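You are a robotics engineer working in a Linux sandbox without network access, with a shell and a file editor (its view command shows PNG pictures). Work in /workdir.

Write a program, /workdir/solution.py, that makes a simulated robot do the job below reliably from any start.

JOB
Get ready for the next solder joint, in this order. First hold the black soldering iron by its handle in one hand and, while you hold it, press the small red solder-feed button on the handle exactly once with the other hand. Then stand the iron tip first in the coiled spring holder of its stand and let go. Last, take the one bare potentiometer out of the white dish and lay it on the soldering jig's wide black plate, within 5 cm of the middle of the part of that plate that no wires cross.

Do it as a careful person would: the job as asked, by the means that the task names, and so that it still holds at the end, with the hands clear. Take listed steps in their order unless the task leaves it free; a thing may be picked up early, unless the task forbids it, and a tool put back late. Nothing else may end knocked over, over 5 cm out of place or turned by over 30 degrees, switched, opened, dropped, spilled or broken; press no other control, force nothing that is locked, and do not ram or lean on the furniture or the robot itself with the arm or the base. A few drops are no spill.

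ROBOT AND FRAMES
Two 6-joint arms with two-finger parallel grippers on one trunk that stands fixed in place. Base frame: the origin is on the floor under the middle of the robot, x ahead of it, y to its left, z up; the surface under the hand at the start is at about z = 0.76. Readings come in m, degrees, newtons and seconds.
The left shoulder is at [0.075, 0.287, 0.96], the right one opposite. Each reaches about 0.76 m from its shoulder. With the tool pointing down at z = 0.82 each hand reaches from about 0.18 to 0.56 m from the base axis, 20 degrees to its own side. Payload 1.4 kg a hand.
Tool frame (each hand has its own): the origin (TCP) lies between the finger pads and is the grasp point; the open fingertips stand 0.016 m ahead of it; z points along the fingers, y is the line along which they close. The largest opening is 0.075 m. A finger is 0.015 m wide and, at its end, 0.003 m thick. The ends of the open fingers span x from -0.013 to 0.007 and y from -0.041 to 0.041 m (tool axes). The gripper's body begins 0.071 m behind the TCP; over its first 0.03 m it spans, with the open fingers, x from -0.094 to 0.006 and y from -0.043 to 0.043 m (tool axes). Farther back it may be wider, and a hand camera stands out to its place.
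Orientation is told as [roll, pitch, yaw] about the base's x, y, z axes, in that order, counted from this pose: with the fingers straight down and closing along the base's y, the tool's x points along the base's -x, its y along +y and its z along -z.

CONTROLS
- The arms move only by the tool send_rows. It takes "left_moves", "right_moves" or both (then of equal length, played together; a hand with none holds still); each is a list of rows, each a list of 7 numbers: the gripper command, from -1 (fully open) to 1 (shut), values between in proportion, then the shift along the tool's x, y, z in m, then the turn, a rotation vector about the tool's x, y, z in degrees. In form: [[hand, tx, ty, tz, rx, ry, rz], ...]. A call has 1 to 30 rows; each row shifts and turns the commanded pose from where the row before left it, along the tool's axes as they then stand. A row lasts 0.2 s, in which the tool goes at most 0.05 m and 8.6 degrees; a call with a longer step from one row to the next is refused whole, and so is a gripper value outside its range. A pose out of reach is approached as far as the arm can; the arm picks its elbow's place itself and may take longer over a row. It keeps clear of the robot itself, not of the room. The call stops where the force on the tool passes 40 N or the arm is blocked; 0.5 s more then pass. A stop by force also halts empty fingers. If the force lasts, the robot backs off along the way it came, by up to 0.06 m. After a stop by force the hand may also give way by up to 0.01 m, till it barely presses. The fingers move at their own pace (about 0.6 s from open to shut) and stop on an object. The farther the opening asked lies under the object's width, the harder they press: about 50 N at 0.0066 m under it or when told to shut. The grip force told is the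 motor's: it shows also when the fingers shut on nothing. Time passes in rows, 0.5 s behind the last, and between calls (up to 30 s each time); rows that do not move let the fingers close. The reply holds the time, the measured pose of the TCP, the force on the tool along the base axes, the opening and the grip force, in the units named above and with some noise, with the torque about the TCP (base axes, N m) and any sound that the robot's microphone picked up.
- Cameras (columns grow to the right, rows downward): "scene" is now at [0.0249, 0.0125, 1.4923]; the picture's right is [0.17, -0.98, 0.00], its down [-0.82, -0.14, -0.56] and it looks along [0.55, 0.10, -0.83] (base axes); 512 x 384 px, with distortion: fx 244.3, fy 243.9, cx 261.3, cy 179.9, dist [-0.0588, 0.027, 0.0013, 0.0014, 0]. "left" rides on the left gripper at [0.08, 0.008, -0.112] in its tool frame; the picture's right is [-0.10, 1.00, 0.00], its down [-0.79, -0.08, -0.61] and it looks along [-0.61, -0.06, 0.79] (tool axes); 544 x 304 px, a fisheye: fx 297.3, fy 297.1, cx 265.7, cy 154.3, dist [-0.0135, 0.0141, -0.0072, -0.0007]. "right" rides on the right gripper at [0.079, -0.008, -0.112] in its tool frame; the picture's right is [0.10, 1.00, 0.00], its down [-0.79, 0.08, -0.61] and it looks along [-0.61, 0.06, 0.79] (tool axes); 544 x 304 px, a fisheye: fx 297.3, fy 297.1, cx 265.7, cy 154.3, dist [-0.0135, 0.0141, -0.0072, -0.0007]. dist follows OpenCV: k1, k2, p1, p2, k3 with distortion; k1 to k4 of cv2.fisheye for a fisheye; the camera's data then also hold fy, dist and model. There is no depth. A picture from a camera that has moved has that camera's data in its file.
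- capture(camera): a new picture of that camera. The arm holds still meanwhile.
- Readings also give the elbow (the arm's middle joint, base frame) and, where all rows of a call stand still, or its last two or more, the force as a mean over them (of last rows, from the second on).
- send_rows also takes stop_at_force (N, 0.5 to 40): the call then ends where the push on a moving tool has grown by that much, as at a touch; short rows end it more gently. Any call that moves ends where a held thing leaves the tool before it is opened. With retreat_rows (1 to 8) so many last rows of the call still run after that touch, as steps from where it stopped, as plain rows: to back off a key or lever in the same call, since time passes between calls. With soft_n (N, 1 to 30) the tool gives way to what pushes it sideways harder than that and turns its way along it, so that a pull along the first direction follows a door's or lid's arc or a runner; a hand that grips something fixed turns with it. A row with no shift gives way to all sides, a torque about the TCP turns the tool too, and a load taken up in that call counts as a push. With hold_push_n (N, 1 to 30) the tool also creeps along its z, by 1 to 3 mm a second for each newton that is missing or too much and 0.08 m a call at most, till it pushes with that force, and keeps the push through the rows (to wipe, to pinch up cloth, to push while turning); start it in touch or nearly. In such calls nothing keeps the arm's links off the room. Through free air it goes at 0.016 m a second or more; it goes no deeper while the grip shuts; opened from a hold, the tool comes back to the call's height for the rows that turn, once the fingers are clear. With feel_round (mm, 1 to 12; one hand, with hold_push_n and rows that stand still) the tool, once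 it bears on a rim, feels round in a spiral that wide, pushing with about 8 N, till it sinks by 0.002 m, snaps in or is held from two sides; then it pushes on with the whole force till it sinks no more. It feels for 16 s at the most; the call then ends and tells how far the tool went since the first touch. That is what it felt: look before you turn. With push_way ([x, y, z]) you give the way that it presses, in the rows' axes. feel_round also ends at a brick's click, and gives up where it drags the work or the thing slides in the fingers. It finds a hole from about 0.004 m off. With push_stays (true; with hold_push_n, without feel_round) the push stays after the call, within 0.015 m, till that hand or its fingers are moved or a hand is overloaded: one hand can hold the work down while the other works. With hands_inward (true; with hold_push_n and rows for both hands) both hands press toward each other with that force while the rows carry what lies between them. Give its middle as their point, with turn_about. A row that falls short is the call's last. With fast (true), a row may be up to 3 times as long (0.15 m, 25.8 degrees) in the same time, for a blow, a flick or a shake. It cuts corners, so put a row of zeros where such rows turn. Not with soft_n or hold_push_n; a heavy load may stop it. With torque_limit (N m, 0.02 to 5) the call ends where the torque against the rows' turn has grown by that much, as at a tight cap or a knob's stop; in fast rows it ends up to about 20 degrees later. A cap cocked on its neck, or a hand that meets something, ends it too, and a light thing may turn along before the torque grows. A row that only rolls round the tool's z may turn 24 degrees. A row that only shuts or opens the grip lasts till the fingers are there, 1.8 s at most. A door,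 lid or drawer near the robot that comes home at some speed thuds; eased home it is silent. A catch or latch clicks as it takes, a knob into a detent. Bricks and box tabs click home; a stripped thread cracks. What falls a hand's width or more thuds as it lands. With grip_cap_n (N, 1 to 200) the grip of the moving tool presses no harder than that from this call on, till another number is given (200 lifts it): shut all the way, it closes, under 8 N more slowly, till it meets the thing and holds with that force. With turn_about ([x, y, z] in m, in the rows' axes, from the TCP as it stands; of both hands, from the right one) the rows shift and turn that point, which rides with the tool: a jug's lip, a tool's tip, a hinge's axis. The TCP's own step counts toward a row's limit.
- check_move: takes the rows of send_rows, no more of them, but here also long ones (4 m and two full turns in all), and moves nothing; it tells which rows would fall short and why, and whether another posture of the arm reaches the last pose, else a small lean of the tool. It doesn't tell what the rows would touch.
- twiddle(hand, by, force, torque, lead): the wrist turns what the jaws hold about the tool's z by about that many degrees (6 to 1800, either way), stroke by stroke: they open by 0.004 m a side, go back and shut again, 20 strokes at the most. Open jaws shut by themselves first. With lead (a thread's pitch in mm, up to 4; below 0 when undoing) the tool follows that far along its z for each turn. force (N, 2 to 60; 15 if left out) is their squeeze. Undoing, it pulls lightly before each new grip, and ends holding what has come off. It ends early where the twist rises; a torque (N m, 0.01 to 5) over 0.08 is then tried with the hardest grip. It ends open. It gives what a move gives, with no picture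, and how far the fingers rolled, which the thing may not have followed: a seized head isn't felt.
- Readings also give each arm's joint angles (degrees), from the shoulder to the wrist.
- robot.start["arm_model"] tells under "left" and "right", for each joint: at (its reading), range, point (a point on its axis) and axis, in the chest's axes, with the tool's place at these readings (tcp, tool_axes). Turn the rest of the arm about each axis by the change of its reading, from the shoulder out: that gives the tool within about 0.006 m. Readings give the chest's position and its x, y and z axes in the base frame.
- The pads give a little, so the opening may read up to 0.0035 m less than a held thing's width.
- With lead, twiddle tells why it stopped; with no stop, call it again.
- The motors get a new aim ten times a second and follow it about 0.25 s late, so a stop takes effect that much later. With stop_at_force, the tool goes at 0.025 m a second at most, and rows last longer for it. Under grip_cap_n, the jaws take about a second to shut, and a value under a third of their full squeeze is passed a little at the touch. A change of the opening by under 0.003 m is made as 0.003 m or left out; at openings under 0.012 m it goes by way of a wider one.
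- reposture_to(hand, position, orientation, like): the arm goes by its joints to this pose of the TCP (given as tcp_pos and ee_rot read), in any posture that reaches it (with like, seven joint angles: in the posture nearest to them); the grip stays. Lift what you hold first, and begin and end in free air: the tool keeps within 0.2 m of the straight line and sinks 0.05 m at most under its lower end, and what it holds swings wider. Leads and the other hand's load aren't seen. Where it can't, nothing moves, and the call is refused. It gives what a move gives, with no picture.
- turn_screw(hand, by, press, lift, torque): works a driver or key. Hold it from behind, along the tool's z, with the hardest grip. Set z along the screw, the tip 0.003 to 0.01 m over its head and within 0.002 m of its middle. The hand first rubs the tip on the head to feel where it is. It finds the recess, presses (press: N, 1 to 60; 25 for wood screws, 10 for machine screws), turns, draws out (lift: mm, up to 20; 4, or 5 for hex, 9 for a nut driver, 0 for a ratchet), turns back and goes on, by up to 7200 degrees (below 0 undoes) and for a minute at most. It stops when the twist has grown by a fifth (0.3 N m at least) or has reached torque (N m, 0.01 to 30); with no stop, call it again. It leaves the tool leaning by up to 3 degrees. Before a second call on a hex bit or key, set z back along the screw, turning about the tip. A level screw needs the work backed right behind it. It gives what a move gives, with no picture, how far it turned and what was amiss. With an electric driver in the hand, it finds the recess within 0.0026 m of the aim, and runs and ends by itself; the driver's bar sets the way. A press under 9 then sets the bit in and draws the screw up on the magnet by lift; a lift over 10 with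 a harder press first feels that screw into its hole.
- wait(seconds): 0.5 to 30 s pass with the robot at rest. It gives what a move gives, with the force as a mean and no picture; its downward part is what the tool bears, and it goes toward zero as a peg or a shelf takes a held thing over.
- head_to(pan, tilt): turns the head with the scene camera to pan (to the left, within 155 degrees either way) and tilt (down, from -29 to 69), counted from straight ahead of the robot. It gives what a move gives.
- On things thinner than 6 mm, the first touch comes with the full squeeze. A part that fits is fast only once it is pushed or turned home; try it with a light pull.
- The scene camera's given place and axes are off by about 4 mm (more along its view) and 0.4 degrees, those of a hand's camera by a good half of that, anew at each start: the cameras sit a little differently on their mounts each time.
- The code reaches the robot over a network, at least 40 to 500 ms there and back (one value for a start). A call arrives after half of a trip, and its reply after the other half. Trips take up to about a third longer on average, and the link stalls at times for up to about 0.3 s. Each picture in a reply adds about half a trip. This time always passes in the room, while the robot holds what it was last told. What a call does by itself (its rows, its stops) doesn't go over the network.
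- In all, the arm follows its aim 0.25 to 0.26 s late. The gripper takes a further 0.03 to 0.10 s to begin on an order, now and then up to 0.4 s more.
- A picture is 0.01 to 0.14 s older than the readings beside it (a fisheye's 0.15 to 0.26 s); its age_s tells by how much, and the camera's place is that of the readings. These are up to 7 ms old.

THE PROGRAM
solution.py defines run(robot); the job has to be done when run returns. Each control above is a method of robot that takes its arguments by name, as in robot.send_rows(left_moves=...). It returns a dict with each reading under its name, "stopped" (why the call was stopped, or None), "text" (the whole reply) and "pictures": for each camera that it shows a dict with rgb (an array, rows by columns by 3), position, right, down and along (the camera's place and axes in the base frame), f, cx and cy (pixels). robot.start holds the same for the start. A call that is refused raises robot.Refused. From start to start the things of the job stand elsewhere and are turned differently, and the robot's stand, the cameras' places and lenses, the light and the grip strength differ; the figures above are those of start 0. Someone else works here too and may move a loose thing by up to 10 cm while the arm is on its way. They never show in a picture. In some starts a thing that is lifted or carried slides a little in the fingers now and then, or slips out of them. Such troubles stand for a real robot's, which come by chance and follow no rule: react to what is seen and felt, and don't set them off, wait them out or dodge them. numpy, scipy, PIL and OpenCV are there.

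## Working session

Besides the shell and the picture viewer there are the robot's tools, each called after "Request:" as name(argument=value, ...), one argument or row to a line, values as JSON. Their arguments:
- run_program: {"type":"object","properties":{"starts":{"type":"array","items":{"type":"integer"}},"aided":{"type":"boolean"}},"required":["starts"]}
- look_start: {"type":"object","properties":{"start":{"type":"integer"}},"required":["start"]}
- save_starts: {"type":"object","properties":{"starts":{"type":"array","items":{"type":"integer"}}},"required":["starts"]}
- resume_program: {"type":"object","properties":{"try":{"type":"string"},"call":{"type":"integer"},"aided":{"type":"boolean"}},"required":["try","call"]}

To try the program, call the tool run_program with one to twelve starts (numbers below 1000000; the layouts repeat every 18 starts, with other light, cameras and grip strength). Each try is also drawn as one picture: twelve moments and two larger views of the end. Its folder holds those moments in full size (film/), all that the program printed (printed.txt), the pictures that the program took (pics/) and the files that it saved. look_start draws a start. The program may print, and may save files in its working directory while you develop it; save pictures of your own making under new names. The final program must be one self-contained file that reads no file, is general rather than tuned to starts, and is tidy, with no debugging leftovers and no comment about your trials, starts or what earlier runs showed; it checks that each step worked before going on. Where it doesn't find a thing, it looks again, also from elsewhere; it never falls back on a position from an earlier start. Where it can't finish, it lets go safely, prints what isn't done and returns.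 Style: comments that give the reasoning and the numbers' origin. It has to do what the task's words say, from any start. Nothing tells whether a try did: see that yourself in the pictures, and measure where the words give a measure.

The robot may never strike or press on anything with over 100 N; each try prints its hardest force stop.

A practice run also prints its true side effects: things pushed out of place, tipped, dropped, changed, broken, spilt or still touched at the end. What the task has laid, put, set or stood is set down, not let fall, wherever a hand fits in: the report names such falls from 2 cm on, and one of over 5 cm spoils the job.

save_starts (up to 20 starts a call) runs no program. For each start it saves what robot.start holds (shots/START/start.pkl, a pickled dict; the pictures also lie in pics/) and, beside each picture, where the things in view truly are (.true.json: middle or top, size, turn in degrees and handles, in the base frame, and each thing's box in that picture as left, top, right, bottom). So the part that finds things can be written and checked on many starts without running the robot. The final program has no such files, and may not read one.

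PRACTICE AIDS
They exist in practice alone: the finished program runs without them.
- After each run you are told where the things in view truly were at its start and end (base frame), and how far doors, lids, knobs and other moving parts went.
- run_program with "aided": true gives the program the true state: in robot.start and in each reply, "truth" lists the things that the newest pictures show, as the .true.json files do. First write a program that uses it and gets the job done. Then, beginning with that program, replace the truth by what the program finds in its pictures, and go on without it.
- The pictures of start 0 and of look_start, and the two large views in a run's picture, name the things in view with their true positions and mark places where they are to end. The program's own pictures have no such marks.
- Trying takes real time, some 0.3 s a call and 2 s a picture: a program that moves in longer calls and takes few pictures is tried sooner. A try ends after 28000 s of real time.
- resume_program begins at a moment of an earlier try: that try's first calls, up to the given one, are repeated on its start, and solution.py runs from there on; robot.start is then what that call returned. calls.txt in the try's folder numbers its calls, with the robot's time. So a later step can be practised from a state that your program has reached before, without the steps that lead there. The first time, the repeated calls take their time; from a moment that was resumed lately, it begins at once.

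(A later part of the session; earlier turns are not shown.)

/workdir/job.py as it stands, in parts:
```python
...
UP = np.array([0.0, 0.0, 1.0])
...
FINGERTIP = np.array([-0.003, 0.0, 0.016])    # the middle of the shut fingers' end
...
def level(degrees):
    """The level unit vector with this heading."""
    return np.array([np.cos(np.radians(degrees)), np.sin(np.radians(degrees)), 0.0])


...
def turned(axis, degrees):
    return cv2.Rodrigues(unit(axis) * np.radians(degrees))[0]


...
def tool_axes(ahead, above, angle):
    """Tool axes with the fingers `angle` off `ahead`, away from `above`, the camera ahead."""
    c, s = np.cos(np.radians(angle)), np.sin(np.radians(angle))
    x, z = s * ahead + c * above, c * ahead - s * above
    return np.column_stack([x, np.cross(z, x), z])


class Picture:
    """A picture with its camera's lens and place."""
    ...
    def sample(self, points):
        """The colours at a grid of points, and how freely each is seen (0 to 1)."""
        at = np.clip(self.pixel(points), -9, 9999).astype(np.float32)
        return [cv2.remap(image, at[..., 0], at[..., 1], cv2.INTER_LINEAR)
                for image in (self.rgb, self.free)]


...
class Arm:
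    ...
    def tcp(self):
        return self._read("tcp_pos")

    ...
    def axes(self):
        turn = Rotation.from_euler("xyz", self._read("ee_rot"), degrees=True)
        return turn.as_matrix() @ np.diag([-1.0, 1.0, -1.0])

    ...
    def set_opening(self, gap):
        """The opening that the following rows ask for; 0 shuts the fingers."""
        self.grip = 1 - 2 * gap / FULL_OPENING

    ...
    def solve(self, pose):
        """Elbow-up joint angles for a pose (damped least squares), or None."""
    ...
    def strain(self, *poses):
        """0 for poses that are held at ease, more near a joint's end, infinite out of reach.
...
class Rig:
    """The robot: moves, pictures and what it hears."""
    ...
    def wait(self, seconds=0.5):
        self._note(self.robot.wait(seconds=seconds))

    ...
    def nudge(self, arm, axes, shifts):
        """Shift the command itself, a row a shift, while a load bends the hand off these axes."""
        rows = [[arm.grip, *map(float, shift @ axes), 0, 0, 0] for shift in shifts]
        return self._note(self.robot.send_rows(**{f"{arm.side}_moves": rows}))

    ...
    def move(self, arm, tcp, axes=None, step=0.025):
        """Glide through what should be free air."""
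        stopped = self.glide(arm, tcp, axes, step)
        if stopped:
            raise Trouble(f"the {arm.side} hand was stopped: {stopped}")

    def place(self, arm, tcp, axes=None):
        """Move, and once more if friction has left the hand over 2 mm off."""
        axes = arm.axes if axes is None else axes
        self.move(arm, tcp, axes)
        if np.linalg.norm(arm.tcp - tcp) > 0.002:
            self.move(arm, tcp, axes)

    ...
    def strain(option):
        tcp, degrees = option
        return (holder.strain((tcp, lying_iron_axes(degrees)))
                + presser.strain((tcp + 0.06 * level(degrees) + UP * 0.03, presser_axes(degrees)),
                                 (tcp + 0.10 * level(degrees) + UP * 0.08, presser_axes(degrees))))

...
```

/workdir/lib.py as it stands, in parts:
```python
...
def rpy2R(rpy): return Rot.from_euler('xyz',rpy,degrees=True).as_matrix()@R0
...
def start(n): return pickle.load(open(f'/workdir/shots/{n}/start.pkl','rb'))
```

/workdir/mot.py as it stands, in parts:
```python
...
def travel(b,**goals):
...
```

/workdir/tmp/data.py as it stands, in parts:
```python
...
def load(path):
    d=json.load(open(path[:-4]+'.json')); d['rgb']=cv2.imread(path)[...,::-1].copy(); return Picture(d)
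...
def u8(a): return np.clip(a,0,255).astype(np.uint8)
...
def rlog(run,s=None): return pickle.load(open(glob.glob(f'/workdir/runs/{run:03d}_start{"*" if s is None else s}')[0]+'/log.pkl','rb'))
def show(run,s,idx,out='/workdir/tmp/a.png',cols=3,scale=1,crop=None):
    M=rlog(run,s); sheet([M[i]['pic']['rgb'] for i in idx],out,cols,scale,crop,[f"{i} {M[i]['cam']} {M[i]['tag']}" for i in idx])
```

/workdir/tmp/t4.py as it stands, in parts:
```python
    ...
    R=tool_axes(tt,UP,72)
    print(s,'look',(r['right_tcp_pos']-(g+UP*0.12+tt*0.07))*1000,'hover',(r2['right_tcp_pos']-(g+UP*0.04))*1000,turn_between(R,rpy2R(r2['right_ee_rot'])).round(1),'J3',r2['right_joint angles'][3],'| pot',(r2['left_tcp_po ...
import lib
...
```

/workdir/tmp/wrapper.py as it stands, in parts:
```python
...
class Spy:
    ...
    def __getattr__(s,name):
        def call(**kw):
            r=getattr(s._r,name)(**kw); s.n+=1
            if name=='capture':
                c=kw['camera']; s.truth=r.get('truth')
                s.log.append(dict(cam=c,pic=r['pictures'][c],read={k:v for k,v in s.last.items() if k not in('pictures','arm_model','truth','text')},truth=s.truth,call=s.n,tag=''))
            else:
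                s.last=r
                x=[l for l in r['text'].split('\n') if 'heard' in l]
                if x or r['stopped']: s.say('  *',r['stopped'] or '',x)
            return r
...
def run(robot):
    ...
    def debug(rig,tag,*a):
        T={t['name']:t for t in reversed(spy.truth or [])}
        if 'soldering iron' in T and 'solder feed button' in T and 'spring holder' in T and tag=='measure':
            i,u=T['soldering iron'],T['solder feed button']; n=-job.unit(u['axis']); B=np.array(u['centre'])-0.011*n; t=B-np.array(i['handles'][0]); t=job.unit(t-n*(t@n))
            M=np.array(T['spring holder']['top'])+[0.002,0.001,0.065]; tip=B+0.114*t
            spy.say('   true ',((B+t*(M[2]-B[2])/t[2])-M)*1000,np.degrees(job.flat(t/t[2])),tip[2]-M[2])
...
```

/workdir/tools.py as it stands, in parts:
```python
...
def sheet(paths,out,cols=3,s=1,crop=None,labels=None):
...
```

View /workdir/tmp/a.png

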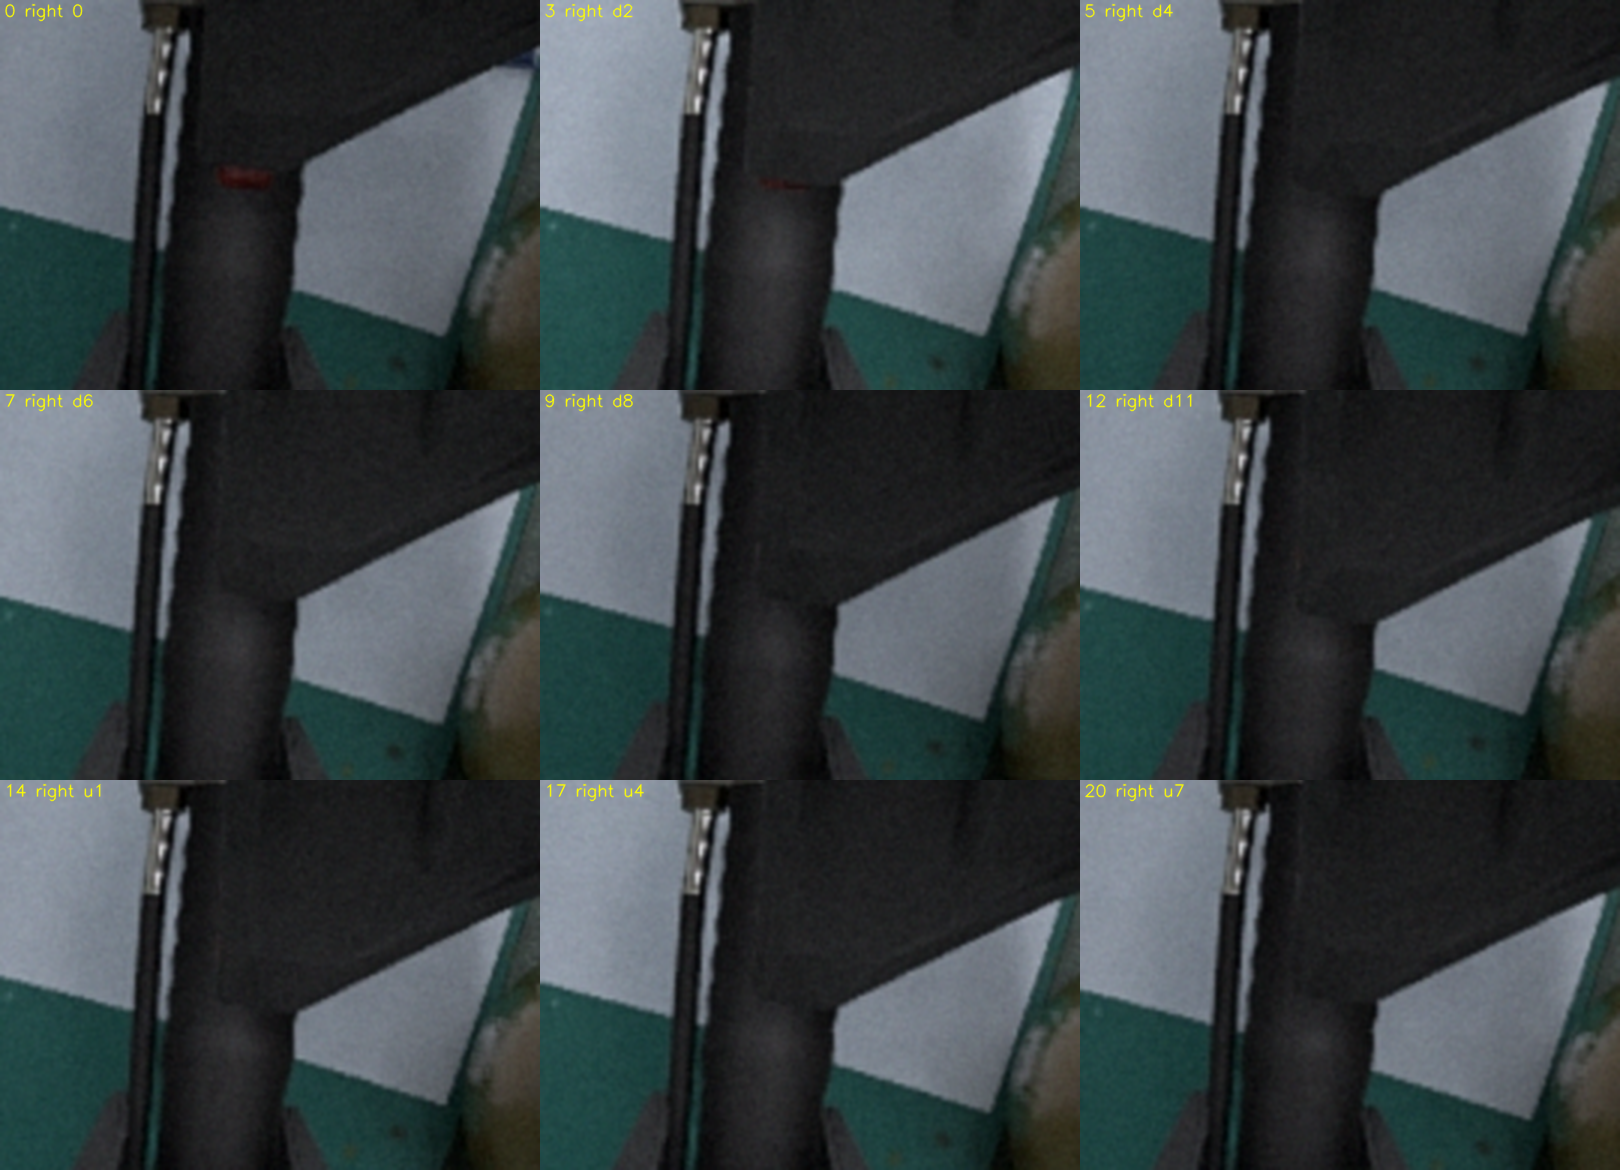

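```bash
cd /workdir
cat > solution.py <<'E'
import sys, pickle; sys.path.insert(0,'/workdir')
import numpy as np, job
from job import *
from scipy.spatial.transform import Rotation
np.set_printoptions(precision=4,suppress=True,linewidth=200)
def AX(r,h): return Rotation.from_euler("xyz", r[h+"_ee_rot"], degrees=True).as_matrix() @ np.diag([-1.0, 1.0, -1.0])
def run(robot):
    out=open('dev.txt','w'); log=[]
    r=robot.wait(seconds=0.5); A=AX(r,'left'); ahead=level(95)
    tip=lambda r: np.array(r['left_tcp_pos'])+AX(r,'left')@FINGERTIP
    def rep(tag,r):
        c=robot.capture(camera='right'); t={x['name']:x for x in c['truth']}
        b=t.get('solder feed button',{})
        log.append(dict(cam='right',pic=c['pictures']['right'],read={k:v for k,v in r.items() if k not in('pictures','arm_model','truth','text')},truth=c['truth'],tag=tag))
        print(tag,tip(r),r['left_ee_rot'],r['left_wrist_force'],'R',r['right_tcp_pos'],r['right_wrist_force'],'now',b.get('now'),b.get('centre'),[l for l in r['text'].split('\n') if 'heard' in l],file=out,flush=True)
    def rows(sh): return robot.send_rows(left_moves=[[1,*map(float,s@A),0,0,0] for s in sh])
    goal=tip(r)+0.002*ahead
    for slant,depth in ((0.3,0.026),(0.55,0.026),(0.8,0.026),(0.55,0.04)):
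        r=rows([0.015*UP]*2)
        for k in range(2):
            d=goal-tip(r); r=rows([d/3]*3)
        rep(f'hover',r)
        push=(slant*ahead-UP)*depth
        r=rows([-0.006*UP]+[push/4]*4); rep(f'down {slant} {depth}',r)
        r=rows([-push/2]*2+[0.015*UP]*2); rep(f'up',r)
        r=rows([-0.015*UP]*1)
    pickle.dump(log,open('log.pkl','wb'))
E
```

```text
(no output)
```

Request:
resume_program(
  try="runs/011_start0",
  call=45,
  aided=true,
)

```text
start 0: the program ran to its end; ended at 103 s after 37 calls; force stops 0; side effects: iron is still touched; picture: runs/013_start0/film.png
truly, at the start (base frame, m): soldering iron middle [0.353, -0.209, 0.771], turned 106.0 degrees; solder feed button middle [0.356, -0.208, 0.782], slid to -0.0 (shut 0.0, open 0.002); spring holder top [0.564, -0.116, 0.777], turned -90.0 degrees; jig-held potentiometer middle [0.52, 0.286, 0.773], turned -90.0 degrees; black jig plate top [0.38, 0.095, 0.779], turned -95.0 degrees; short paper sheet middle [0.387, -0.158, 0.76], its own corners [[0.311, -0.076, 0.76], [0.297, -0.216, 0.761], [0.461, -0.234, 0.76], [0.479, -0.106, 0.76]], 100% lying open; pen cap middle [0.457, -0.152, 0.763], turned 94.0 degrees; lower paper sheet middle [0.428, -0.045, 0.76], its own corners [[0.326, 0.062, 0.76], [0.305, -0.128, 0.761], [0.53, -0.154, 0.76], [0.55, 0.039, 0.76]], 100% lying open; potentiometer shaft middle [0.344, 0.036, 0.77], turned to 150.0 degrees (shut 0.0, open 300.0); jig-held potentiometer middle [0.345, 0.048, 0.772], turned -95.0 degrees; potentiometer shaft middle [0.36, 0.034, 0.77], turned to 150.0 degrees (shut 0.0, open 300.0); potentiometer shaft middle [0.375, 0.033, 0.77], turned to 150.0 degrees (shut 0.0, open 300.0); packing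 tape roll middle [0.513, -0.224, 0.797], turned -90.0 degrees; jig-held potentiometer middle [0.361, 0.046, 0.772], turned -95.0 degrees; potentiometer shaft middle [0.391, 0.031, 0.77], turned to 150.0 degrees (shut 0.0, open 300.0); jig-held potentiometer middle [0.376, 0.045, 0.772], turned -95.0 degrees
truly, at the end (base frame, m): soldering iron middle [0.387, -0.202, 0.865], turned 95.0 degrees; solder feed button middle [0.392, -0.201, 0.877], slid to -0.0 (shut 0.0, open 0.002); spring holder top [0.564, -0.116, 0.777], turned -90.0 degrees; black jig plate top [0.38, 0.095, 0.779], turned -95.0 degrees; short paper sheet middle [0.387, -0.158, 0.76], its own corners [[0.311, -0.076, 0.76], [0.297, -0.216, 0.76], [0.461, -0.234, 0.76], [0.479, -0.106, 0.76]], 100% lying open; packing tape roll middle [0.513, -0.224, 0.797], turned -90.0 degrees; pen cap middle [0.457, -0.152, 0.763], turned 95.0 degrees; circuit board middle [0.517, -0.214, 0.761], turned -97.0 degrees; lower paper sheet middle [0.428, -0.045, 0.76], its own corners [[0.326, 0.062, 0.76], [0.305, -0.128, 0.761], [0.53, -0.154, 0.76], [0.55, 0.039, 0.76]], 100% lying open; tip sponge middle [0.536, -0.067, 0.769]; iron stand middle [0.563, -0.095, 0.804], turned -132.0 degrees; spare solder spool middle [0.57, -0.395, 0.775], turned -90.0 degrees; potentiometer shaft middle [0.453, 0.026, 0.771], turned to 150.0 degrees (shut 0.0, open 300.0); potentiometer shaft middle [0.36, 0.034, 0.77], turned to 150.0 degrees (shut 0.0, open 300.0); potentiometer shaft middle [0.469, 0.025, 0.771], turned to 150.0 degrees (shut 0.0, open 300.0); potentiometer shaft middle [0.344, 0.035, 0.77], turned to 150.0 degrees (shut 0.0, open 300.0)
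truly, parts that move: solder feed button slides from 0 (shut) to 2 (open) mm: -0 at the start, -0 to 2 on the way, -0 at the end; potentiometer shaft turns from 0 (shut) to 300 (open) degrees: 150 at the start, 150 to 150 on the way, 150 at the end; potentiometer shaft turns from 0 (shut) to 300 (open) degrees: 150 at the start, 150 to 150 on the way, 150 at the end; potentiometer shaft turns from 0 (shut) to 300 (open) degrees: 150 at the start, 150 to 150 on the way, 150 at the end; potentiometer shaft turns from 0 (shut) to 300 (open) degrees: 150 at the start, 150 to 150 on the way, 150 at the end; potentiometer shaft turns from 0 (shut) to 300 (open) degrees: 150 at the start, 150 to 150 on the way, 150 at the end; potentiometer shaft turns from 0 (shut) to 300 (open) degrees: 150 at the start, 150 to 150 on the way, 150 at the end; potentiometer shaft turns from 0 (shut) to 300 (open) degrees: 150 at the start, 150 to 150 on the way, 150 at the end
```

```bash
cd /workdir; cat runs/013_start0/dev.txt; cd tmp; python3 -c "
from data import *
show(13,0,[0,1,3,4,6,7,9,10],cols=4,scale=2.2,crop=(200,10,380,140))"
```

```text
hover [ 0.3933 -0.2107  0.8989] [-49.5, 0.1, 5.1] [1.9, -1.5, 0.5] R [0.3903, -0.2437, 0.8708] [2.2, -0.3, -2.2] now -0.0 [0.393, -0.203, 0.876] []
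down 0.3 0.026 [ 0.3937 -0.2114  0.8835] [-52.2, -1.0, 4.5] [1.9, -3.9, 3.2] R [0.3911, -0.2455, 0.8686] [2.7, -0.7, -2.1] now 0.0014 [0.394, -0.205, 0.871] ['heard: click']
up [ 0.3889 -0.2032  0.8976] [-46.6, 1.5, 5.3] [-5.9, 5.7, -5.2] R [0.387, -0.236, 0.8762] [3.7, -0.7, -1.7] now -0.0 [0.391, -0.195, 0.884] []
hover [ 0.3936 -0.2123  0.8962] [-48.3, 0.3, 5.2] [7.4, -5.7, 0.3] R [0.3891, -0.2405, 0.8747] [1.7, -1.7, -1.0] now -0.0 [0.392, -0.2, 0.881] []
down 0.55 0.026 [ 0.3929 -0.2113  0.8878] [-52.3, -1.0, 4.3] [5.8, -5.8, 1.6] R [0.3902, -0.2445, 0.8717] [-0.7, -0.3, -1.5] now 0.002 [0.393, -0.204, 0.874] ['heard: click']
up [ 0.3906 -0.2122  0.9216] [-48.9, 0.6, 4.7] [-4.0, 3.3, -2.3] R [0.3903, -0.2442, 0.8719] [0.8, -0.4, -1.7] now -0.0 [0.393, -0.204, 0.877] []
hover [ 0.3918 -0.2104  0.8987] [-49.7, 0.0, 4.9] [2.1, -2.0, 1.3] R [0.3904, -0.2442, 0.872] [-0.5, 0.5, -1.7] now -0.0 [0.393, -0.204, 0.877] []
down 0.8 0.026 [ 0.3924 -0.2064  0.8864] [-54.1, -1.8, 4.1] [8.1, -9.7, 0.4] R [0.3912, -0.2442, 0.8716] [-0.4, 0.9, -3.2] now 0.002 [0.394, -0.203, 0.874] ['heard: click, click']
up [ 0.3878 -0.2016  0.898 ] [-46.7, 1.4, 5.2] [-7.4, 7.1, -4.8] R [0.3885, -0.2364, 0.8775] [1.7, -0.6, -0.8] now -0.0 [0.392, -0.195, 0.885] []
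hover [ 0.3924 -0.2144  0.8945] [-49.4, -0.2, 5.0] [5.1, -3.7, 0.4] R [0.3892, -0.2411, 0.8743] [0.9, -0.2, -1.0] now 0.0 [0.392, -0.201, 0.881] ['heard: click, click']
down 0.55 0.04 [ 0.3938 -0.2126  0.8868] [-56.2, -3.0, 3.8] [2.6, -5.7, 1.9] R [0.3889, -0.2433, 0.871] [0.0, 1.1, -2.6] now 0.002 [0.391, -0.202, 0.874] ['heard: click']
up [ 0.3902 -0.2108  0.9136] [-49.1, 0.7, 4.9] [-2.7, 2.4, -3.3] R [0.3889, -0.2423, 0.8716] [-0.6, 0.7, -1.3] now -0.0 [0.391, -0.201, 0.877] []
```

View /workdir/tmp/a.png

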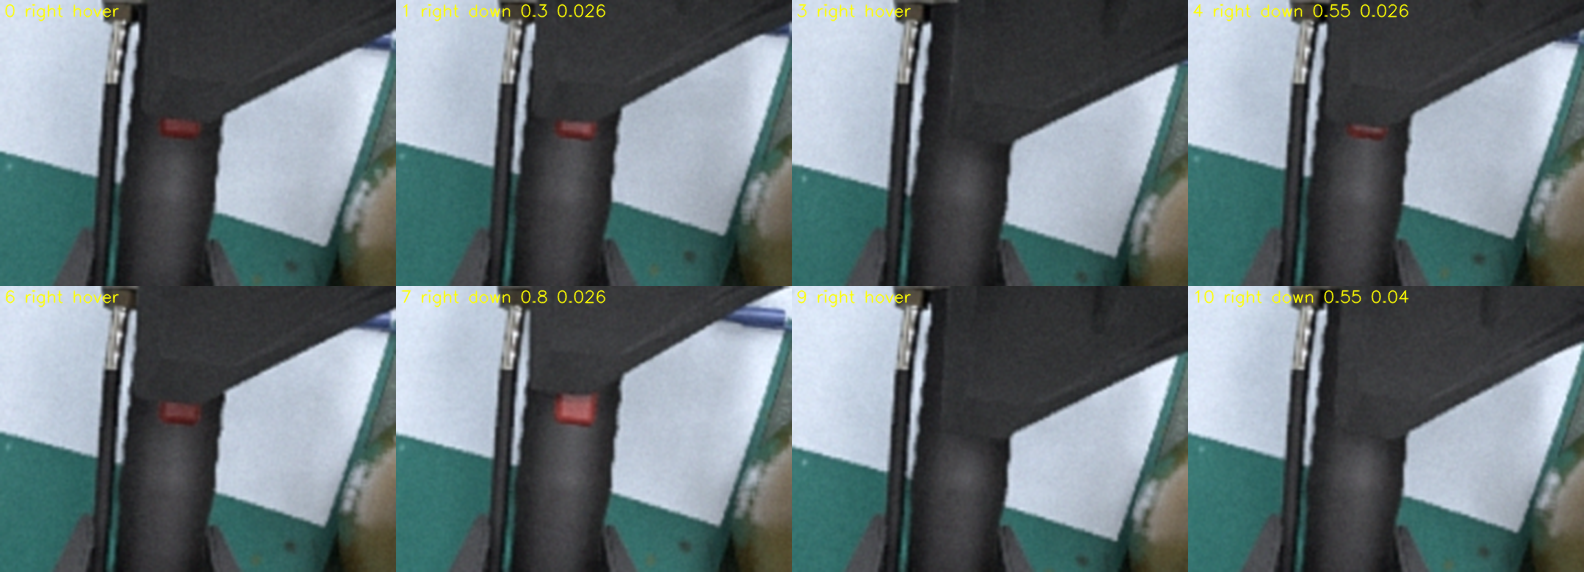

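```bash
cd /workdir; cat > tmp/exp.py <<'E'
# helpers for resumed experiments
import sys, pickle; sys.path.insert(0,'/workdir')
import numpy as np, job
from job import *
np.set_printoptions(precision=4,suppress=True,linewidth=200)
class R0:
    def __init__(s,robot,start):
        s._r=robot; st=pickle.load(open(f'/workdir/shots/{start}/start.pkl','rb')); s.start={**st,**robot.wait(seconds=0.5)}; s.Refused=robot.Refused
    def __getattr__(s,n): return getattr(s._r,n)
class X:
    def __init__(s,robot,start=0):
        s.robot=robot; s.rig=Rig(R0(robot,start)); s.out=open('dev.txt','w'); s.log=[]; s.rig.right.grip=1.0; s.rig.left.grip=1.0
    def say(s,*a): print(*a,file=s.out,flush=True)
    def cap(s,tag,cam='right'):
        c=s.robot.capture(camera=cam); r=s.rig.reading
        s.log.append(dict(cam=cam,pic=c['pictures'][cam],read={k:v for k,v in r.items() if k not in('pictures','arm_model','truth','text')},truth=c['truth'],tag=tag))
        pickle.dump(s.log,open('log.pkl','wb'))
        return {x['name']:x for x in c['truth']}
E
cat > solution.py <<'E'
import sys; sys.path.insert(0,'/workdir/tmp')
from exp import *
def run(robot):
    x=X(robot); rig=x.rig; L,R=rig.left,rig.right; A=L.axes; ahead=level(95)
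    goal=L.tcp.copy(); RP=(R.tcp.copy(),R.axes.copy())
    lower=A[:,1]*(-np.sign(A[2,1]))
    for gap in (0.015,0.0):
      for a in (-0.002,0.001,0.002,0.003,0.005):
        L.set_opening(gap)
        g=goal+a*ahead-lower*gap/2
        rig.move(L,g+0.02*UP+0.01*ahead,A)
        if np.linalg.norm(R.tcp-RP[0])>0.0015: rig.place(R,*RP)
        rig.move(L,g+0.008*UP,A); rig.place(L,g,A)
        h=L.tcp-g; r0=R.tcp.copy(); rig.clicks=0
        push=(0.42*ahead-UP)*0.026
        rig.nudge(L,A,[-0.006*UP]+[push/4]*4); c1=rig.clicks
        b=x.cap(f'{gap} {a}').get('solder feed button',{}); d=L.tcp-g; f=rig.reading['left_wrist_force']
        rig.nudge(L,A,[-push/2]*2+[0.012*UP]*2)
        x.say(gap,a,'hover',h*1000,'down',d*1000,f,'now',b.get('now'),b.get('centre'),'clicks',c1,rig.clicks,'up',(L.tcp-g)*1000,'R',(R.tcp-r0)*1000,L.gap)
E
```

```text
(no output)
```

Request:
resume_program(
  try="runs/011_start0",
  call=45,
  aided=true,
)

```text
start 0: the program ran to its end; ended at 165 s after 87 calls; force stops 0; side effects: iron is still touched; feed key is still touched; picture: runs/014_start0/film.png
truly, at the start (base frame, m): soldering iron middle [0.353, -0.209, 0.771], turned 106.0 degrees; solder feed button middle [0.356, -0.208, 0.782], slid to -0.0 (shut 0.0, open 0.002); spring holder top [0.564, -0.116, 0.777], turned -90.0 degrees; jig-held potentiometer middle [0.52, 0.286, 0.773], turned -90.0 degrees; black jig plate top [0.38, 0.095, 0.779], turned -95.0 degrees; short paper sheet middle [0.387, -0.158, 0.76], its own corners [[0.311, -0.076, 0.76], [0.297, -0.216, 0.761], [0.461, -0.234, 0.76], [0.479, -0.106, 0.76]], 100% lying open; pen cap middle [0.457, -0.152, 0.763], turned 94.0 degrees; lower paper sheet middle [0.428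, -0.045, 0.76], its own corners [[0.326, 0.062, 0.76], [0.305, -0.128, 0.761], [0.53, -0.154, 0.76], [0.55, 0.039, 0.76]], 100% lying open; potentiometer shaft middle [0.344, 0.036, 0.77], turned to 150.0 degrees (shut 0.0, open 300.0); jig-held potentiometer middle [0.345, 0.048, 0.772], turned -95.0 degrees; potentiometer shaft middle [0.36, 0.034, 0.77], turned to 150.0 degrees (shut 0.0, open 300.0); potentiometer shaft middle [0.375, 0.033, 0.77], turned to 150.0 degrees (shut 0.0, open 300.0); packing tape roll middle [0.513, -0.224, 0.797], turned -90.0 degrees; jig-held potentiometer middle [0.361, 0.046, 0.772], turned -95.0 degrees; potentiometer shaft middle [0.391, 0.031, 0.77], turned to 150.0 degrees (shut 0.0, open 300.0); jig-held potentiometer middle [0.376, 0.045, 0.772], turned -95.0 degrees
truly, at the end (base frame, m): soldering iron middle [0.383, -0.195, 0.873], turned 95.0 degrees; solder feed button middle [0.388, -0.195, 0.885], slid to -0.0 (shut 0.0, open 0.002); spring holder top [0.564, -0.116, 0.777], turned -90.0 degrees; black jig plate top [0.38, 0.095, 0.779], turned -95.0 degrees; short paper sheet middle [0.387, -0.158, 0.76], its own corners [[0.311, -0.076, 0.76], [0.297, -0.216, 0.76], [0.461, -0.234, 0.76], [0.479, -0.106, 0.76]], 100% lying open; packing tape roll middle [0.513, -0.224, 0.797], turned -90.0 degrees; pen cap middle [0.457, -0.152, 0.763], turned 95.0 degrees; circuit board middle [0.517, -0.214, 0.761], turned -97.0 degrees; lower paper sheet middle [0.428, -0.045, 0.76], its own corners [[0.326, 0.062, 0.76], [0.305, -0.128, 0.761], [0.53, -0.154, 0.76], [0.55, 0.039, 0.76]], 100% lying open; tip sponge middle [0.536, -0.067, 0.769]; iron stand middle [0.563, -0.095, 0.804], turned -132.0 degrees; potentiometer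 shaft middle [0.453, 0.026, 0.771], turned to 150.0 degrees (shut 0.0, open 300.0); potentiometer shaft middle [0.469, 0.025, 0.771], turned to 150.0 degrees (shut 0.0, open 300.0); potentiometer shaft middle [0.344, 0.035, 0.77], turned to 150.0 degrees (shut 0.0, open 300.0); spare solder spool middle [0.57, -0.395, 0.775], turned -90.0 degrees; potentiometer shaft middle [0.484, 0.024, 0.771], turned to 150.0 degrees (shut 0.0, open 300.0)
truly, parts that move: solder feed button slides from 0 (shut) to 2 (open) mm: -0 at the start, -0 to 2 on the way, -0 at the end; potentiometer shaft turns from 0 (shut) to 300 (open) degrees: 150 at the start, 150 to 150 on the way, 150 at the end; potentiometer shaft turns from 0 (shut) to 300 (open) degrees: 150 at the start, 150 to 150 on the way, 150 at the end; potentiometer shaft turns from 0 (shut) to 300 (open) degrees: 150 at the start, 150 to 150 on the way, 150 at the end; potentiometer shaft turns from 0 (shut) to 300 (open) degrees: 150 at the start, 150 to 150 on the way, 150 at the end; potentiometer shaft turns from 0 (shut) to 300 (open) degrees: 150 at the start, 150 to 150 on the way, 150 at the end; potentiometer shaft turns from 0 (shut) to 300 (open) degrees: 150 at the start, 150 to 150 on the way, 150 at the end; potentiometer shaft turns from 0 (shut) to 300 (open) degrees: 150 at the start, 150 to 150 on the way, 150 at the end
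```

```bash
cd /workdir; cat runs/014_start0/dev.txt; cd tmp; python3 -c "
from data import *
show(14,0,range(10),cols=5,scale=1.8,crop=(200,10,380,140))"
```

```text
0.015 -0.002 hover [-1.0863  0.4158 -2.0285] down [  1.6137  -1.4842 -15.0285] [4.6, -5.1, 3.2] now 0.002 [0.394, -0.208, 0.868] clicks 1 2 up [-3.7863  4.2158 -2.2285] R [-2.5  4.   3.4] 0.015
0.015 0.001 hover [ 1.7752  1.7272 -0.3285] down [ 5.3752 -3.3728 -9.8285] [4.4, -4.6, -0.7] now -0.0 [0.399, -0.209, 0.872] clicks 0 0 up [0.0752 2.6272 3.2715] R [-0.3  2.   2. ] 0.0154
0.015 0.002 hover [ 0.9624 -0.369   2.8715] down [ 4.4624 -5.769  -6.7285] [4.5, -4.8, -2.7] now -0.0 [0.397, -0.21, 0.874] clicks 0 0 up [-2.0376  0.731   6.0715] R [-4.   1.   1.6] 0.0154
0.015 0.003 hover [-0.0505  1.2348  4.8715] down [ 5.1495 -3.2652 -5.0285] [6.1, -7.5, -7.1] now -0.0 [0.398, -0.206, 0.875] clicks 0 0 up [-0.3505  2.2348  6.5715] R [-1.8  0.8 -0.4] 0.0156
0.015 0.005 hover [-0.5762  1.9424  7.2715] down [ 3.3238 -3.5576 -4.9285] [5.8, -7.9, -8.9] now -0.0 [0.396, -0.204, 0.874] clicks 0 0 up [-2.8762  1.7424  6.0715] R [-4.4 -1.1 -2.4] 0.0156
0.0 -0.002 hover [ 0.9257 -0.0076  1.6   ] down [  1.8257  -3.2076 -12.9   ] [4.0, -5.3, 2.1] now 0.001 [0.388, -0.204, 0.873] clicks 2 2 up [-1.9743  0.7924  6.    ] R [ 0.  -0.6 -0.4] 0.0
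0.0 0.001 hover [ 0.4872  0.0038 -1.    ] down [  4.0872  -2.6962 -11.3   ] [6.6, -7.4, 3.2] now 0.002 [0.394, -0.205, 0.873] clicks 1 2 up [0.0872 2.1038 1.6   ] R [-1.5  3.6  4.3] 0.0
0.0 0.002 hover [0.7743 0.8076 1.3   ] down [ 4.2743 -3.9924 -8.8   ] [-0.6, -2.1, 0.2] now -0.0 [0.395, -0.206, 0.875] clicks 0 0 up [-0.8257  2.3076  3.7   ] R [-2.7  1.1  1. ] 0.0
0.0 0.003 hover [1.9615 1.1114 4.6   ] down [ 4.8615 -3.4886 -4.1   ] [6.4, -7.9, -4.2] now -0.0 [0.395, -0.205, 0.878] clicks 0 0 up [0.1615 2.5114 7.3   ] R [-2.9  1.3  0.9] 0.0
0.0 0.005 hover [0.2358 0.119  6.    ] down [ 2.8358 -4.281  -7.    ] [6.5, -9.9, -7.5] now -0.0 [0.393, -0.203, 0.875] clicks 0 0 up [-2.0642  1.919   5.2   ] R [-4.3  0.9 -2. ] 0.0
```

View /workdir/tmp/a.png

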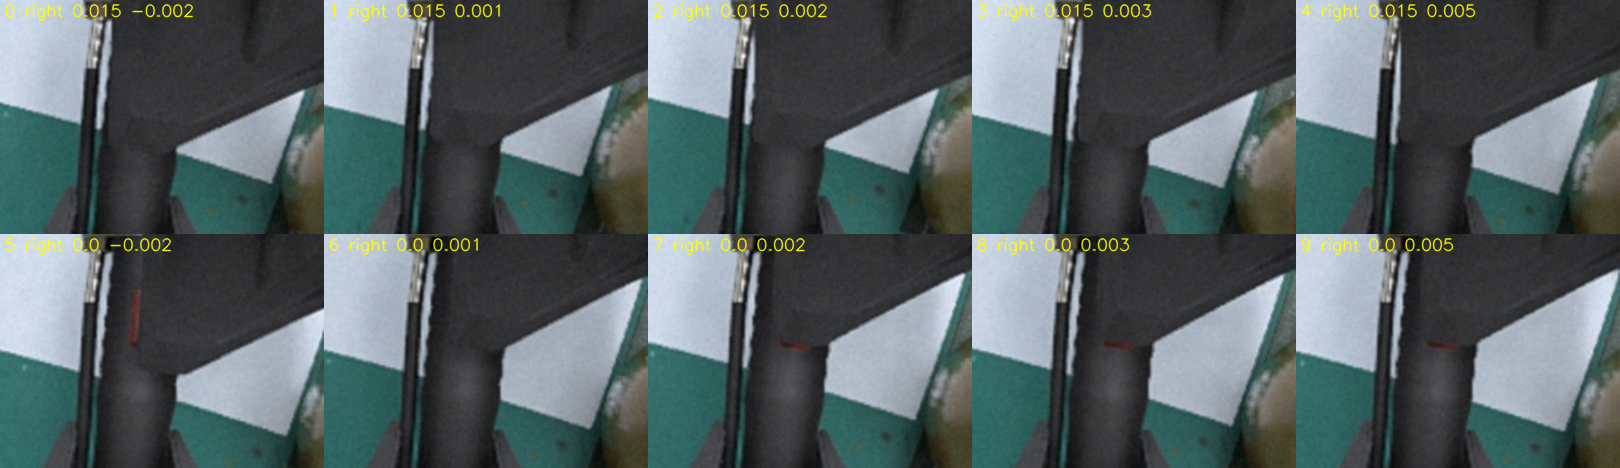

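```bash
cd /workdir/tmp
cat > t11.py <<'E'
from data import *
M=rlog(11); e=M[10]; p=Picture(e['pic']); tcp=np.array(e['read']['left_tcp_pos']); A=rpy2R(e['read']['left_ee_rot'])
z,y=np.mgrid[0.03:-0.07:-0.0001,-0.05:0.05:0.0001]
ims=[]
for e in (M[10],M[16]):
    p=Picture(e['pic']); tcp=np.array(e['read']['left_tcp_pos']); A=rpy2R(e['read']['left_ee_rot'])
    pts=tcp+np.stack([np.full_like(z,0.005),y,z],-1)@A.T
    im=u8(255*(p.sample(pts)[0]/255)**0.6)
    for zz in np.arange(-0.06,0.03,0.01):
        r=int((0.03-zz)/0.0001); cv2.line(im,(0,r),(999,r),(255,255,0),1); cv2.putText(im,f'{zz*1000:.0f}',(2,r-2),0,0.5,(255,255,0))
    for yy in np.arange(-0.04,0.05,0.01):
        c=int((yy+0.05)/0.0001); cv2.line(im,(c,0),(c,999),(255,255,0),1)
    ims.append(im)
sheet(ims,'a.png',2,0.8)
E
python3 t11.py
```

```text
(no output)
```

View /workdir/tmp/a.png

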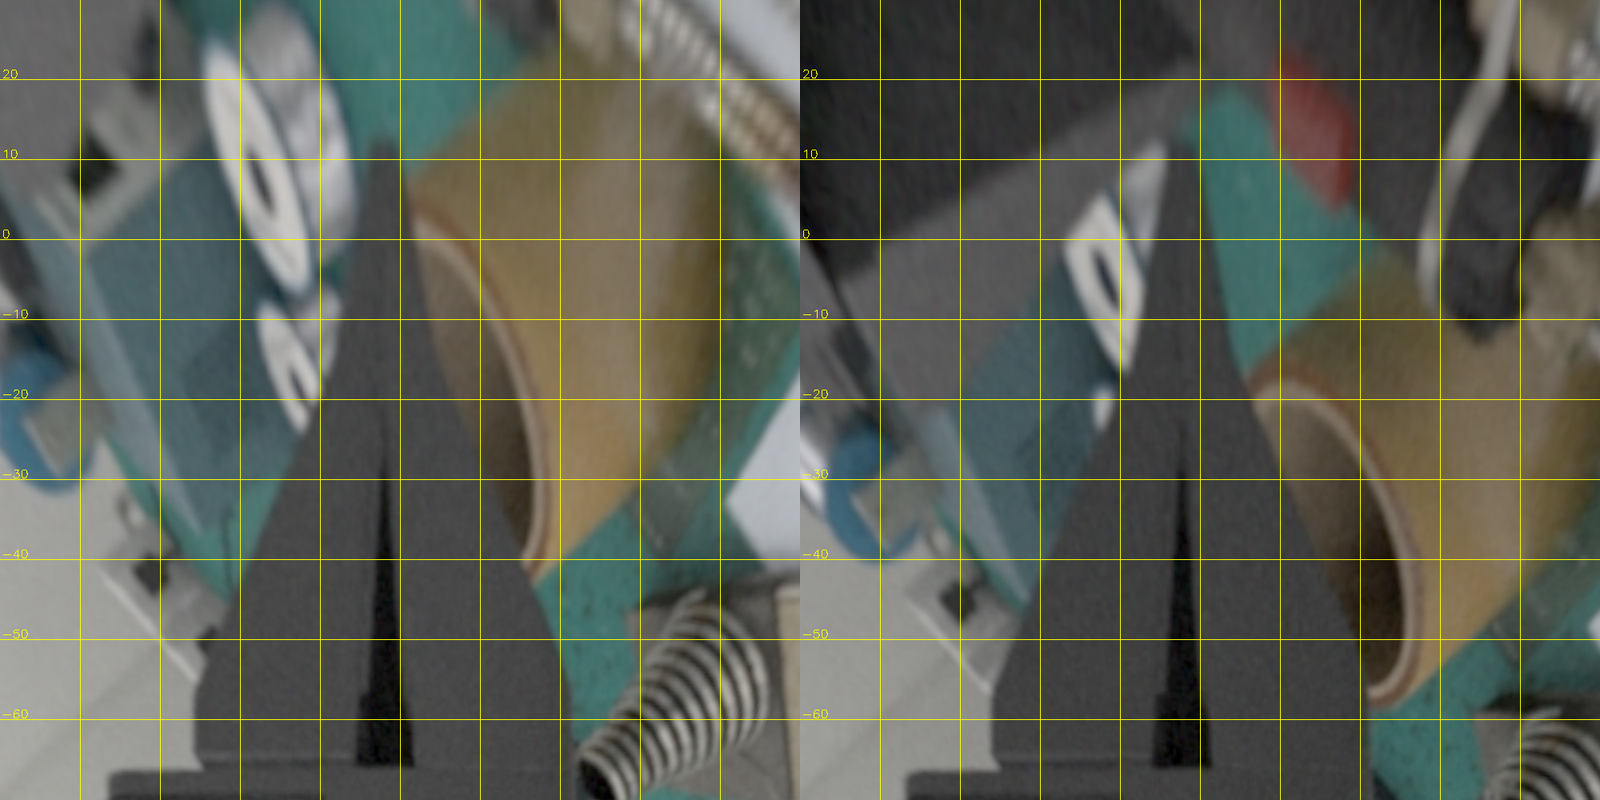

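```bash
cd /workdir/tmp; cat > t12.py <<'E'
from data import *
import itertools
class RB: pass
rb=RB(); rb.start=pickle.load(open('/workdir/shots/0/start.pkl','rb')); rig=Rig(rb); Lh,Rh=rig.left,rig.right
def pair(btn,h,p,r,al,T,sgn):
    a=level(h)*np.cos(np.radians(p))-UP*np.sin(np.radians(p)); l=level(h+90); n=np.cross(a,l)
    Rr=turned(a,r); l=Rr@l; n=Rr@n
    hold=(btn-0.037*a-0.006*n,tool_axes(a,n,67))
    d=a*np.cos(np.radians(al))+l*np.sin(np.radians(al))
    z=-(d*np.sin(np.radians(T))+n*np.cos(np.radians(T))); x=sgn*np.cross(n,d); A=np.column_stack([x,np.cross(z,x),z])
    return hold,(btn+0.006*n,A),(btn+0.03*n-0.06*z,A)
for btn in ([0.38,-0.2,0.89],[0.30,-0.2,0.89],[0.46,-0.2,0.89],[0.38,-0.12,0.89]):
    btn=np.array(btn); res=[]
    for h,p,r,al,sgn in itertools.product((70,85,100,140,160,180),(0,20),(-30,0,30),(-90,-65,65,90),(1,-1)):
        if (h<120)!=(al>0): continue
        H,P1,P2=pair(btn,h,p,r,al,68,sgn)
        s1=Rh.strain(H)
        if s1>1: continue
        s2=Lh.strain(P1,P2)
        if s2<1: res.append((round(s1+s2,2),h,p,r,al,sgn,Rh.solve(H).round(),Lh.solve(P1).round(),'wrist z',(P1[0]-0.12*P1[1][:,2]).round(2)))
    print(btn,len(res))
    for x in sorted(res,key=lambda x:(x[0],abs(x[3])+x[2]))[:14]: print('  ',*x)
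print(Lh.limits)
E
time python3 t12.py
```

```text
[ 0.38 -0.2   0.89] 23
   0.0 70 0 0 65 1 [ -7.   6. 128.  40.  68. 104.] [ 56.  39. 110. -36. 100.  94.] wrist z [ 0.3  -0.12  0.94]
   0.0 70 0 0 65 -1 [ -7.   6. 128.  40.  68. 104.] [ 67.  43. 102. -31. 110. -81.] wrist z [ 0.3  -0.12  0.94]
   0.0 70 0 0 90 -1 [ -7.   6. 128.  40.  68. 104.] [ 72.  53.  79.  -9. 137. -64.] wrist z [ 0.28 -0.16  0.94]
   0.0 85 0 0 65 1 [ -8.  15. 117.  49.  67.  87.] [ 62.  40. 108. -32. 119. 103.] wrist z [ 0.28 -0.14  0.94]
   0.0 85 0 0 65 -1 [ -8.  15. 117.  49.  67.  87.] [ 70.  48.  90. -20. 127. -72.] wrist z [ 0.28 -0.14  0.94]
   0.0 100 0 0 65 -1 [ -7.  24. 105.  58.  68.  72.] [ 72.  56.  72.  -2. 141. -60.] wrist z [ 0.27 -0.17  0.94]
   0.0 85 20 0 65 -1 [  2.  12. 111.  56.  87.  97.] [ 69.  48. 100. -42. 123. -63.] wrist z [ 0.28 -0.13  0.92]
   0.0 85 20 0 90 -1 [  2.  12. 111.  56.  87.  97.] [ 72.  56.  71.  -0. 143. -38.] wrist z [ 0.27 -0.17  0.94]
   0.0 100 20 0 65 -1 [  2.  17. 105.  59.  87.  82.] [ 72.  53.  86. -30. 140. -56.] wrist z [ 0.27 -0.16  0.92]
   0.0 140 20 0 -65 1 [ 6. 29. 88. 65. 88. 46.] [ 42.  56.  80. -24.  35.  53.] wrist z [ 0.4  -0.08  0.92]
   0.0 160 20 0 -90 1 [10. 33. 81. 68. 89. 30.] [43. 56. 70.  0. 36. 38.] wrist z [ 0.4  -0.09  0.94]
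   0.0 160 20 0 -65 1 [10. 33. 81. 68. 89. 30.] [ 45.  48.  99. -42.  57.  63.] wrist z [ 0.36 -0.08  0.92]
   0.0 180 20 0 -90 1 [14. 36. 76. 70. 89. 14.] [ 46.  46.  93. -23.  56.  54.] wrist z [ 0.36 -0.09  0.94]
   0.0 180 20 0 -65 1 [14. 36. 76. 70. 89. 14.] [ 51.  43. 110. -50.  82.  70.] wrist z [ 0.32 -0.1   0.92]
[ 0.3  -0.2   0.89] 40
   0.0 70 0 0 65 1 [-10. -11. 145.  42.  67. 101.] [ 66.  33. 121. -40. 109.  98.] wrist z [ 0.22 -0.12  0.94]
   0.0 70 0 0 65 -1 [-10. -11. 145.  42.  67. 101.] [ 77.  39. 109. -32. 119. -77.] wrist z [ 0.22 -0.12  0.94]
   0.0 70 0 0 90 -1 [-10. -11. 145.  42.  67. 101.] [ 81.  49.  85.  -4. 144. -56.] wrist z [ 0.2  -0.16  0.94]
   0.0 85 0 0 65 -1 [-10.  -0. 135.  47.  67.  84.] [ 80.  44.  96. -19. 135. -66.] wrist z [ 0.2  -0.14  0.94]
   0.0 100 0 0 65 -1 [ -9.   9. 125.  54.  68.  70.] [ 81.  53.  77.   5. 148. -50.] wrist z [ 0.19 -0.17  0.94]
   0.0 140 0 0 -65 1 [  1.  27. 101.  70.  75.  39.] [ 48.  47.  90. -10.  39.  60.] wrist z [ 0.33 -0.09  0.94]
   0.0 160 0 0 -90 1 [ 8. 34. 91. 76. 79. 26.] [48. 50. 83. -2. 35. 55.] wrist z [ 0.34 -0.1   0.94]
   0.0 160 0 0 -65 1 [ 8. 34. 91. 76. 79. 26.] [ 52.  39. 108. -32.  59.  76.] wrist z [ 0.29 -0.09  0.94]
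   0.0 160 0 0 -65 -1 [ 8. 34. 91. 76. 79. 26.] [ 62.  33. 120. -40.  69. -99.] wrist z [ 0.29 -0.09  0.94]
   0.0 85 20 0 65 -1 [  3.  -5. 130.  55.  87.  98.] [ 79.  44. 106. -43. 132. -60.] wrist z [ 0.2  -0.13  0.92]
   0.0 85 20 0 90 -1 [  3.  -5. 130.  55.  87.  98.] [ 80.  52.  76.   7. 150. -28.] wrist z [ 0.19 -0.17  0.94]
   0.0 100 20 0 65 -1 [  3.   0. 124.  56.  87.  83.] [ 81.  50.  92. -27. 148. -50.] wrist z [ 0.19 -0.16  0.92]
   0.0 140 20 0 -65 1 [  8.  12. 111.  59.  88.  48.] [ 49.  46. 101. -38.  41.  57.] wrist z [ 0.32 -0.08  0.92]
   0.0 160 20 0 -90 1 [ 12.  16. 105.  61.  88.  32.] [ 49.  44.  94. -16.  42.  44.] wrist z [ 0.32 -0.09  0.94]
[ 0.46 -0.2   0.89] 14
   0.0 70 0 0 65 1 [ -6.  22. 108.  44.  68. 106.] [ 48.  47.  94. -29.  93.  91.] wrist z [ 0.38 -0.12  0.94]
   0.0 70 0 0 65 -1 [ -6.  22. 108.  44.  68. 106.] [ 58.  50.  89. -26. 102. -85.] wrist z [ 0.38 -0.12  0.94]
   0.0 70 0 0 90 -1 [ -6.  22. 108.  44.  68. 106.] [ 64.  60.  67.  -8. 130. -70.] wrist z [ 0.36 -0.16  0.94]
   0.0 85 0 0 65 1 [-6. 31. 94. 55. 67. 89.] [ 53.  47.  94. -27. 111.  99.] wrist z [ 0.36 -0.14  0.94]
   0.0 85 0 0 65 -1 [-6. 31. 94. 55. 67. 89.] [ 62.  55.  78. -18. 120. -77.] wrist z [ 0.36 -0.14  0.94]
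   0.0 85 20 0 65 -1 [ 2. 29. 88. 63. 87. 97.] [ 61.  53.  88. -38. 115. -66.] wrist z [ 0.36 -0.13  0.92]
   0.0 100 20 0 65 -1 [ 2. 34. 80. 67. 87. 82.] [ 64.  59.  75. -27. 132. -60.] wrist z [ 0.35 -0.16  0.92]
   0.16 160 20 -30 -65 1 [ 1. 46. 63. 66. 62. 11.] [46. 51. 69.  5. 78. 43.] wrist z [ 0.41 -0.12  0.96]
   0.26 70 20 -30 90 -1 [  6.   6. 124.  23.  97. 103.] [ 65.  73.  71. -65. 137. -78.] wrist z [ 0.34 -0.16  0.88]
   0.36 70 0 0 90 1 [ -6.  22. 108.  44.  68. 106.] [ 56.  48.  91. -22. 123. 105.] wrist z [ 0.36 -0.16  0.94]
   0.41 85 0 -30 65 -1 [ -6.  14. 126.  11.  66.  89.] [  63.   71.   80.  -68.  125. -106.] wrist z [ 0.35 -0.14  0.88]
   0.54 100 0 0 65 -1 [-5. 41. 79. 67. 68. 73.] [ 65.  63.  60.  -1. 135. -66.] wrist z [ 0.35 -0.17  0.94]
   0.55 70 0 -30 90 -1 [ -2.   7. 136.   2.  77. 106.] [ 65.  75.  71. -67. 134. -98.] wrist z [ 0.35 -0.16  0.88]
   0.76 85 20 0 90 -1 [ 2. 29. 88. 63. 87. 97.] [ 64.  63.  57.   1. 137. -45.] wrist z [ 0.35 -0.17  0.94]
[ 0.38 -0.12  0.89] 21
   0.0 85 0 0 65 1 [  7.  14. 119.  42.  68. 103.] [ 56.  29. 127. -43. 114. 100.] wrist z [ 0.28 -0.06  0.94]
   0.0 85 0 0 65 -1 [  7.  14. 119.  42.  68. 103.] [ 67.  36. 114. -33. 124. -74.] wrist z [ 0.28 -0.06  0.94]
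   0.0 85 0 0 90 -1 [  7.  14. 119.  42.  68. 103.] [ 70.  46.  89.  -2. 147. -51.] wrist z [ 0.27 -0.11  0.94]
   0.0 100 0 0 65 -1 [  7.  23. 107.  52.  67.  86.] [ 69.  41. 101. -18. 139. -62.] wrist z [ 0.27 -0.09  0.94]
   0.0 100 20 0 65 -1 [ 15.  19. 102.  59.  87.  95.] [ 69.  41. 111. -44. 137. -58.] wrist z [ 0.27 -0.08  0.92]
   0.0 100 20 0 90 -1 [ 15.  19. 102.  59.  87.  95.] [ 70.  49.  80.  12. 153. -22.] wrist z [ 0.27 -0.12  0.94]
   0.0 140 20 0 -65 1 [18. 33. 82. 67. 87. 57.] [ 35.  46.  97. -26.  28.  47.] wrist z [ 0.4  -0.    0.92]
   0.0 160 20 0 -90 1 [20. 38. 73. 71. 88. 40.] [36. 45. 88. -1. 31. 30.] wrist z [ 0.4  -0.01  0.94]
   0.0 160 20 0 -65 1 [20. 38. 73. 71. 88. 40.] [ 38.  40. 115. -48.  49.  60.] wrist z [ 0.36 -0.    0.92]
   0.0 180 20 0 -90 1 [24. 43. 65. 75. 89. 24.] [ 38.  36. 109. -28.  49.  50.] wrist z [ 0.36 -0.01  0.94]
   0.0 180 20 0 -65 1 [24. 43. 65. 75. 89. 24.] [ 44.  35. 127. -59.  75.  68.] wrist z [ 0.32 -0.02  0.92]
   0.0 140 0 -30 -65 1 [ 6. 31. 98. 46. 53. 41.] [42. 45. 70. 36. 58. 27.] wrist z [ 0.38 -0.04  0.98]
   0.0 160 0 -30 -65 1 [ 9. 45. 75. 68. 54. 20.] [43. 36. 88. 18. 70. 48.] wrist z [ 0.36 -0.05  0.98]
   0.0 140 20 -30 -65 1 [ 11.  18. 108.  35.  69.  43.] [42. 34. 98. -0. 59. 27.] wrist z [ 0.36 -0.02  0.96]
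[[-148.  173.]
 [ -88.  118.]
 [   2.  175.]
 [ -88.   88.]
 [   2.  178.]
 [-118.  118.]]
real	0m5.223s
user	0m5.194s
sys	0m0.108s
```

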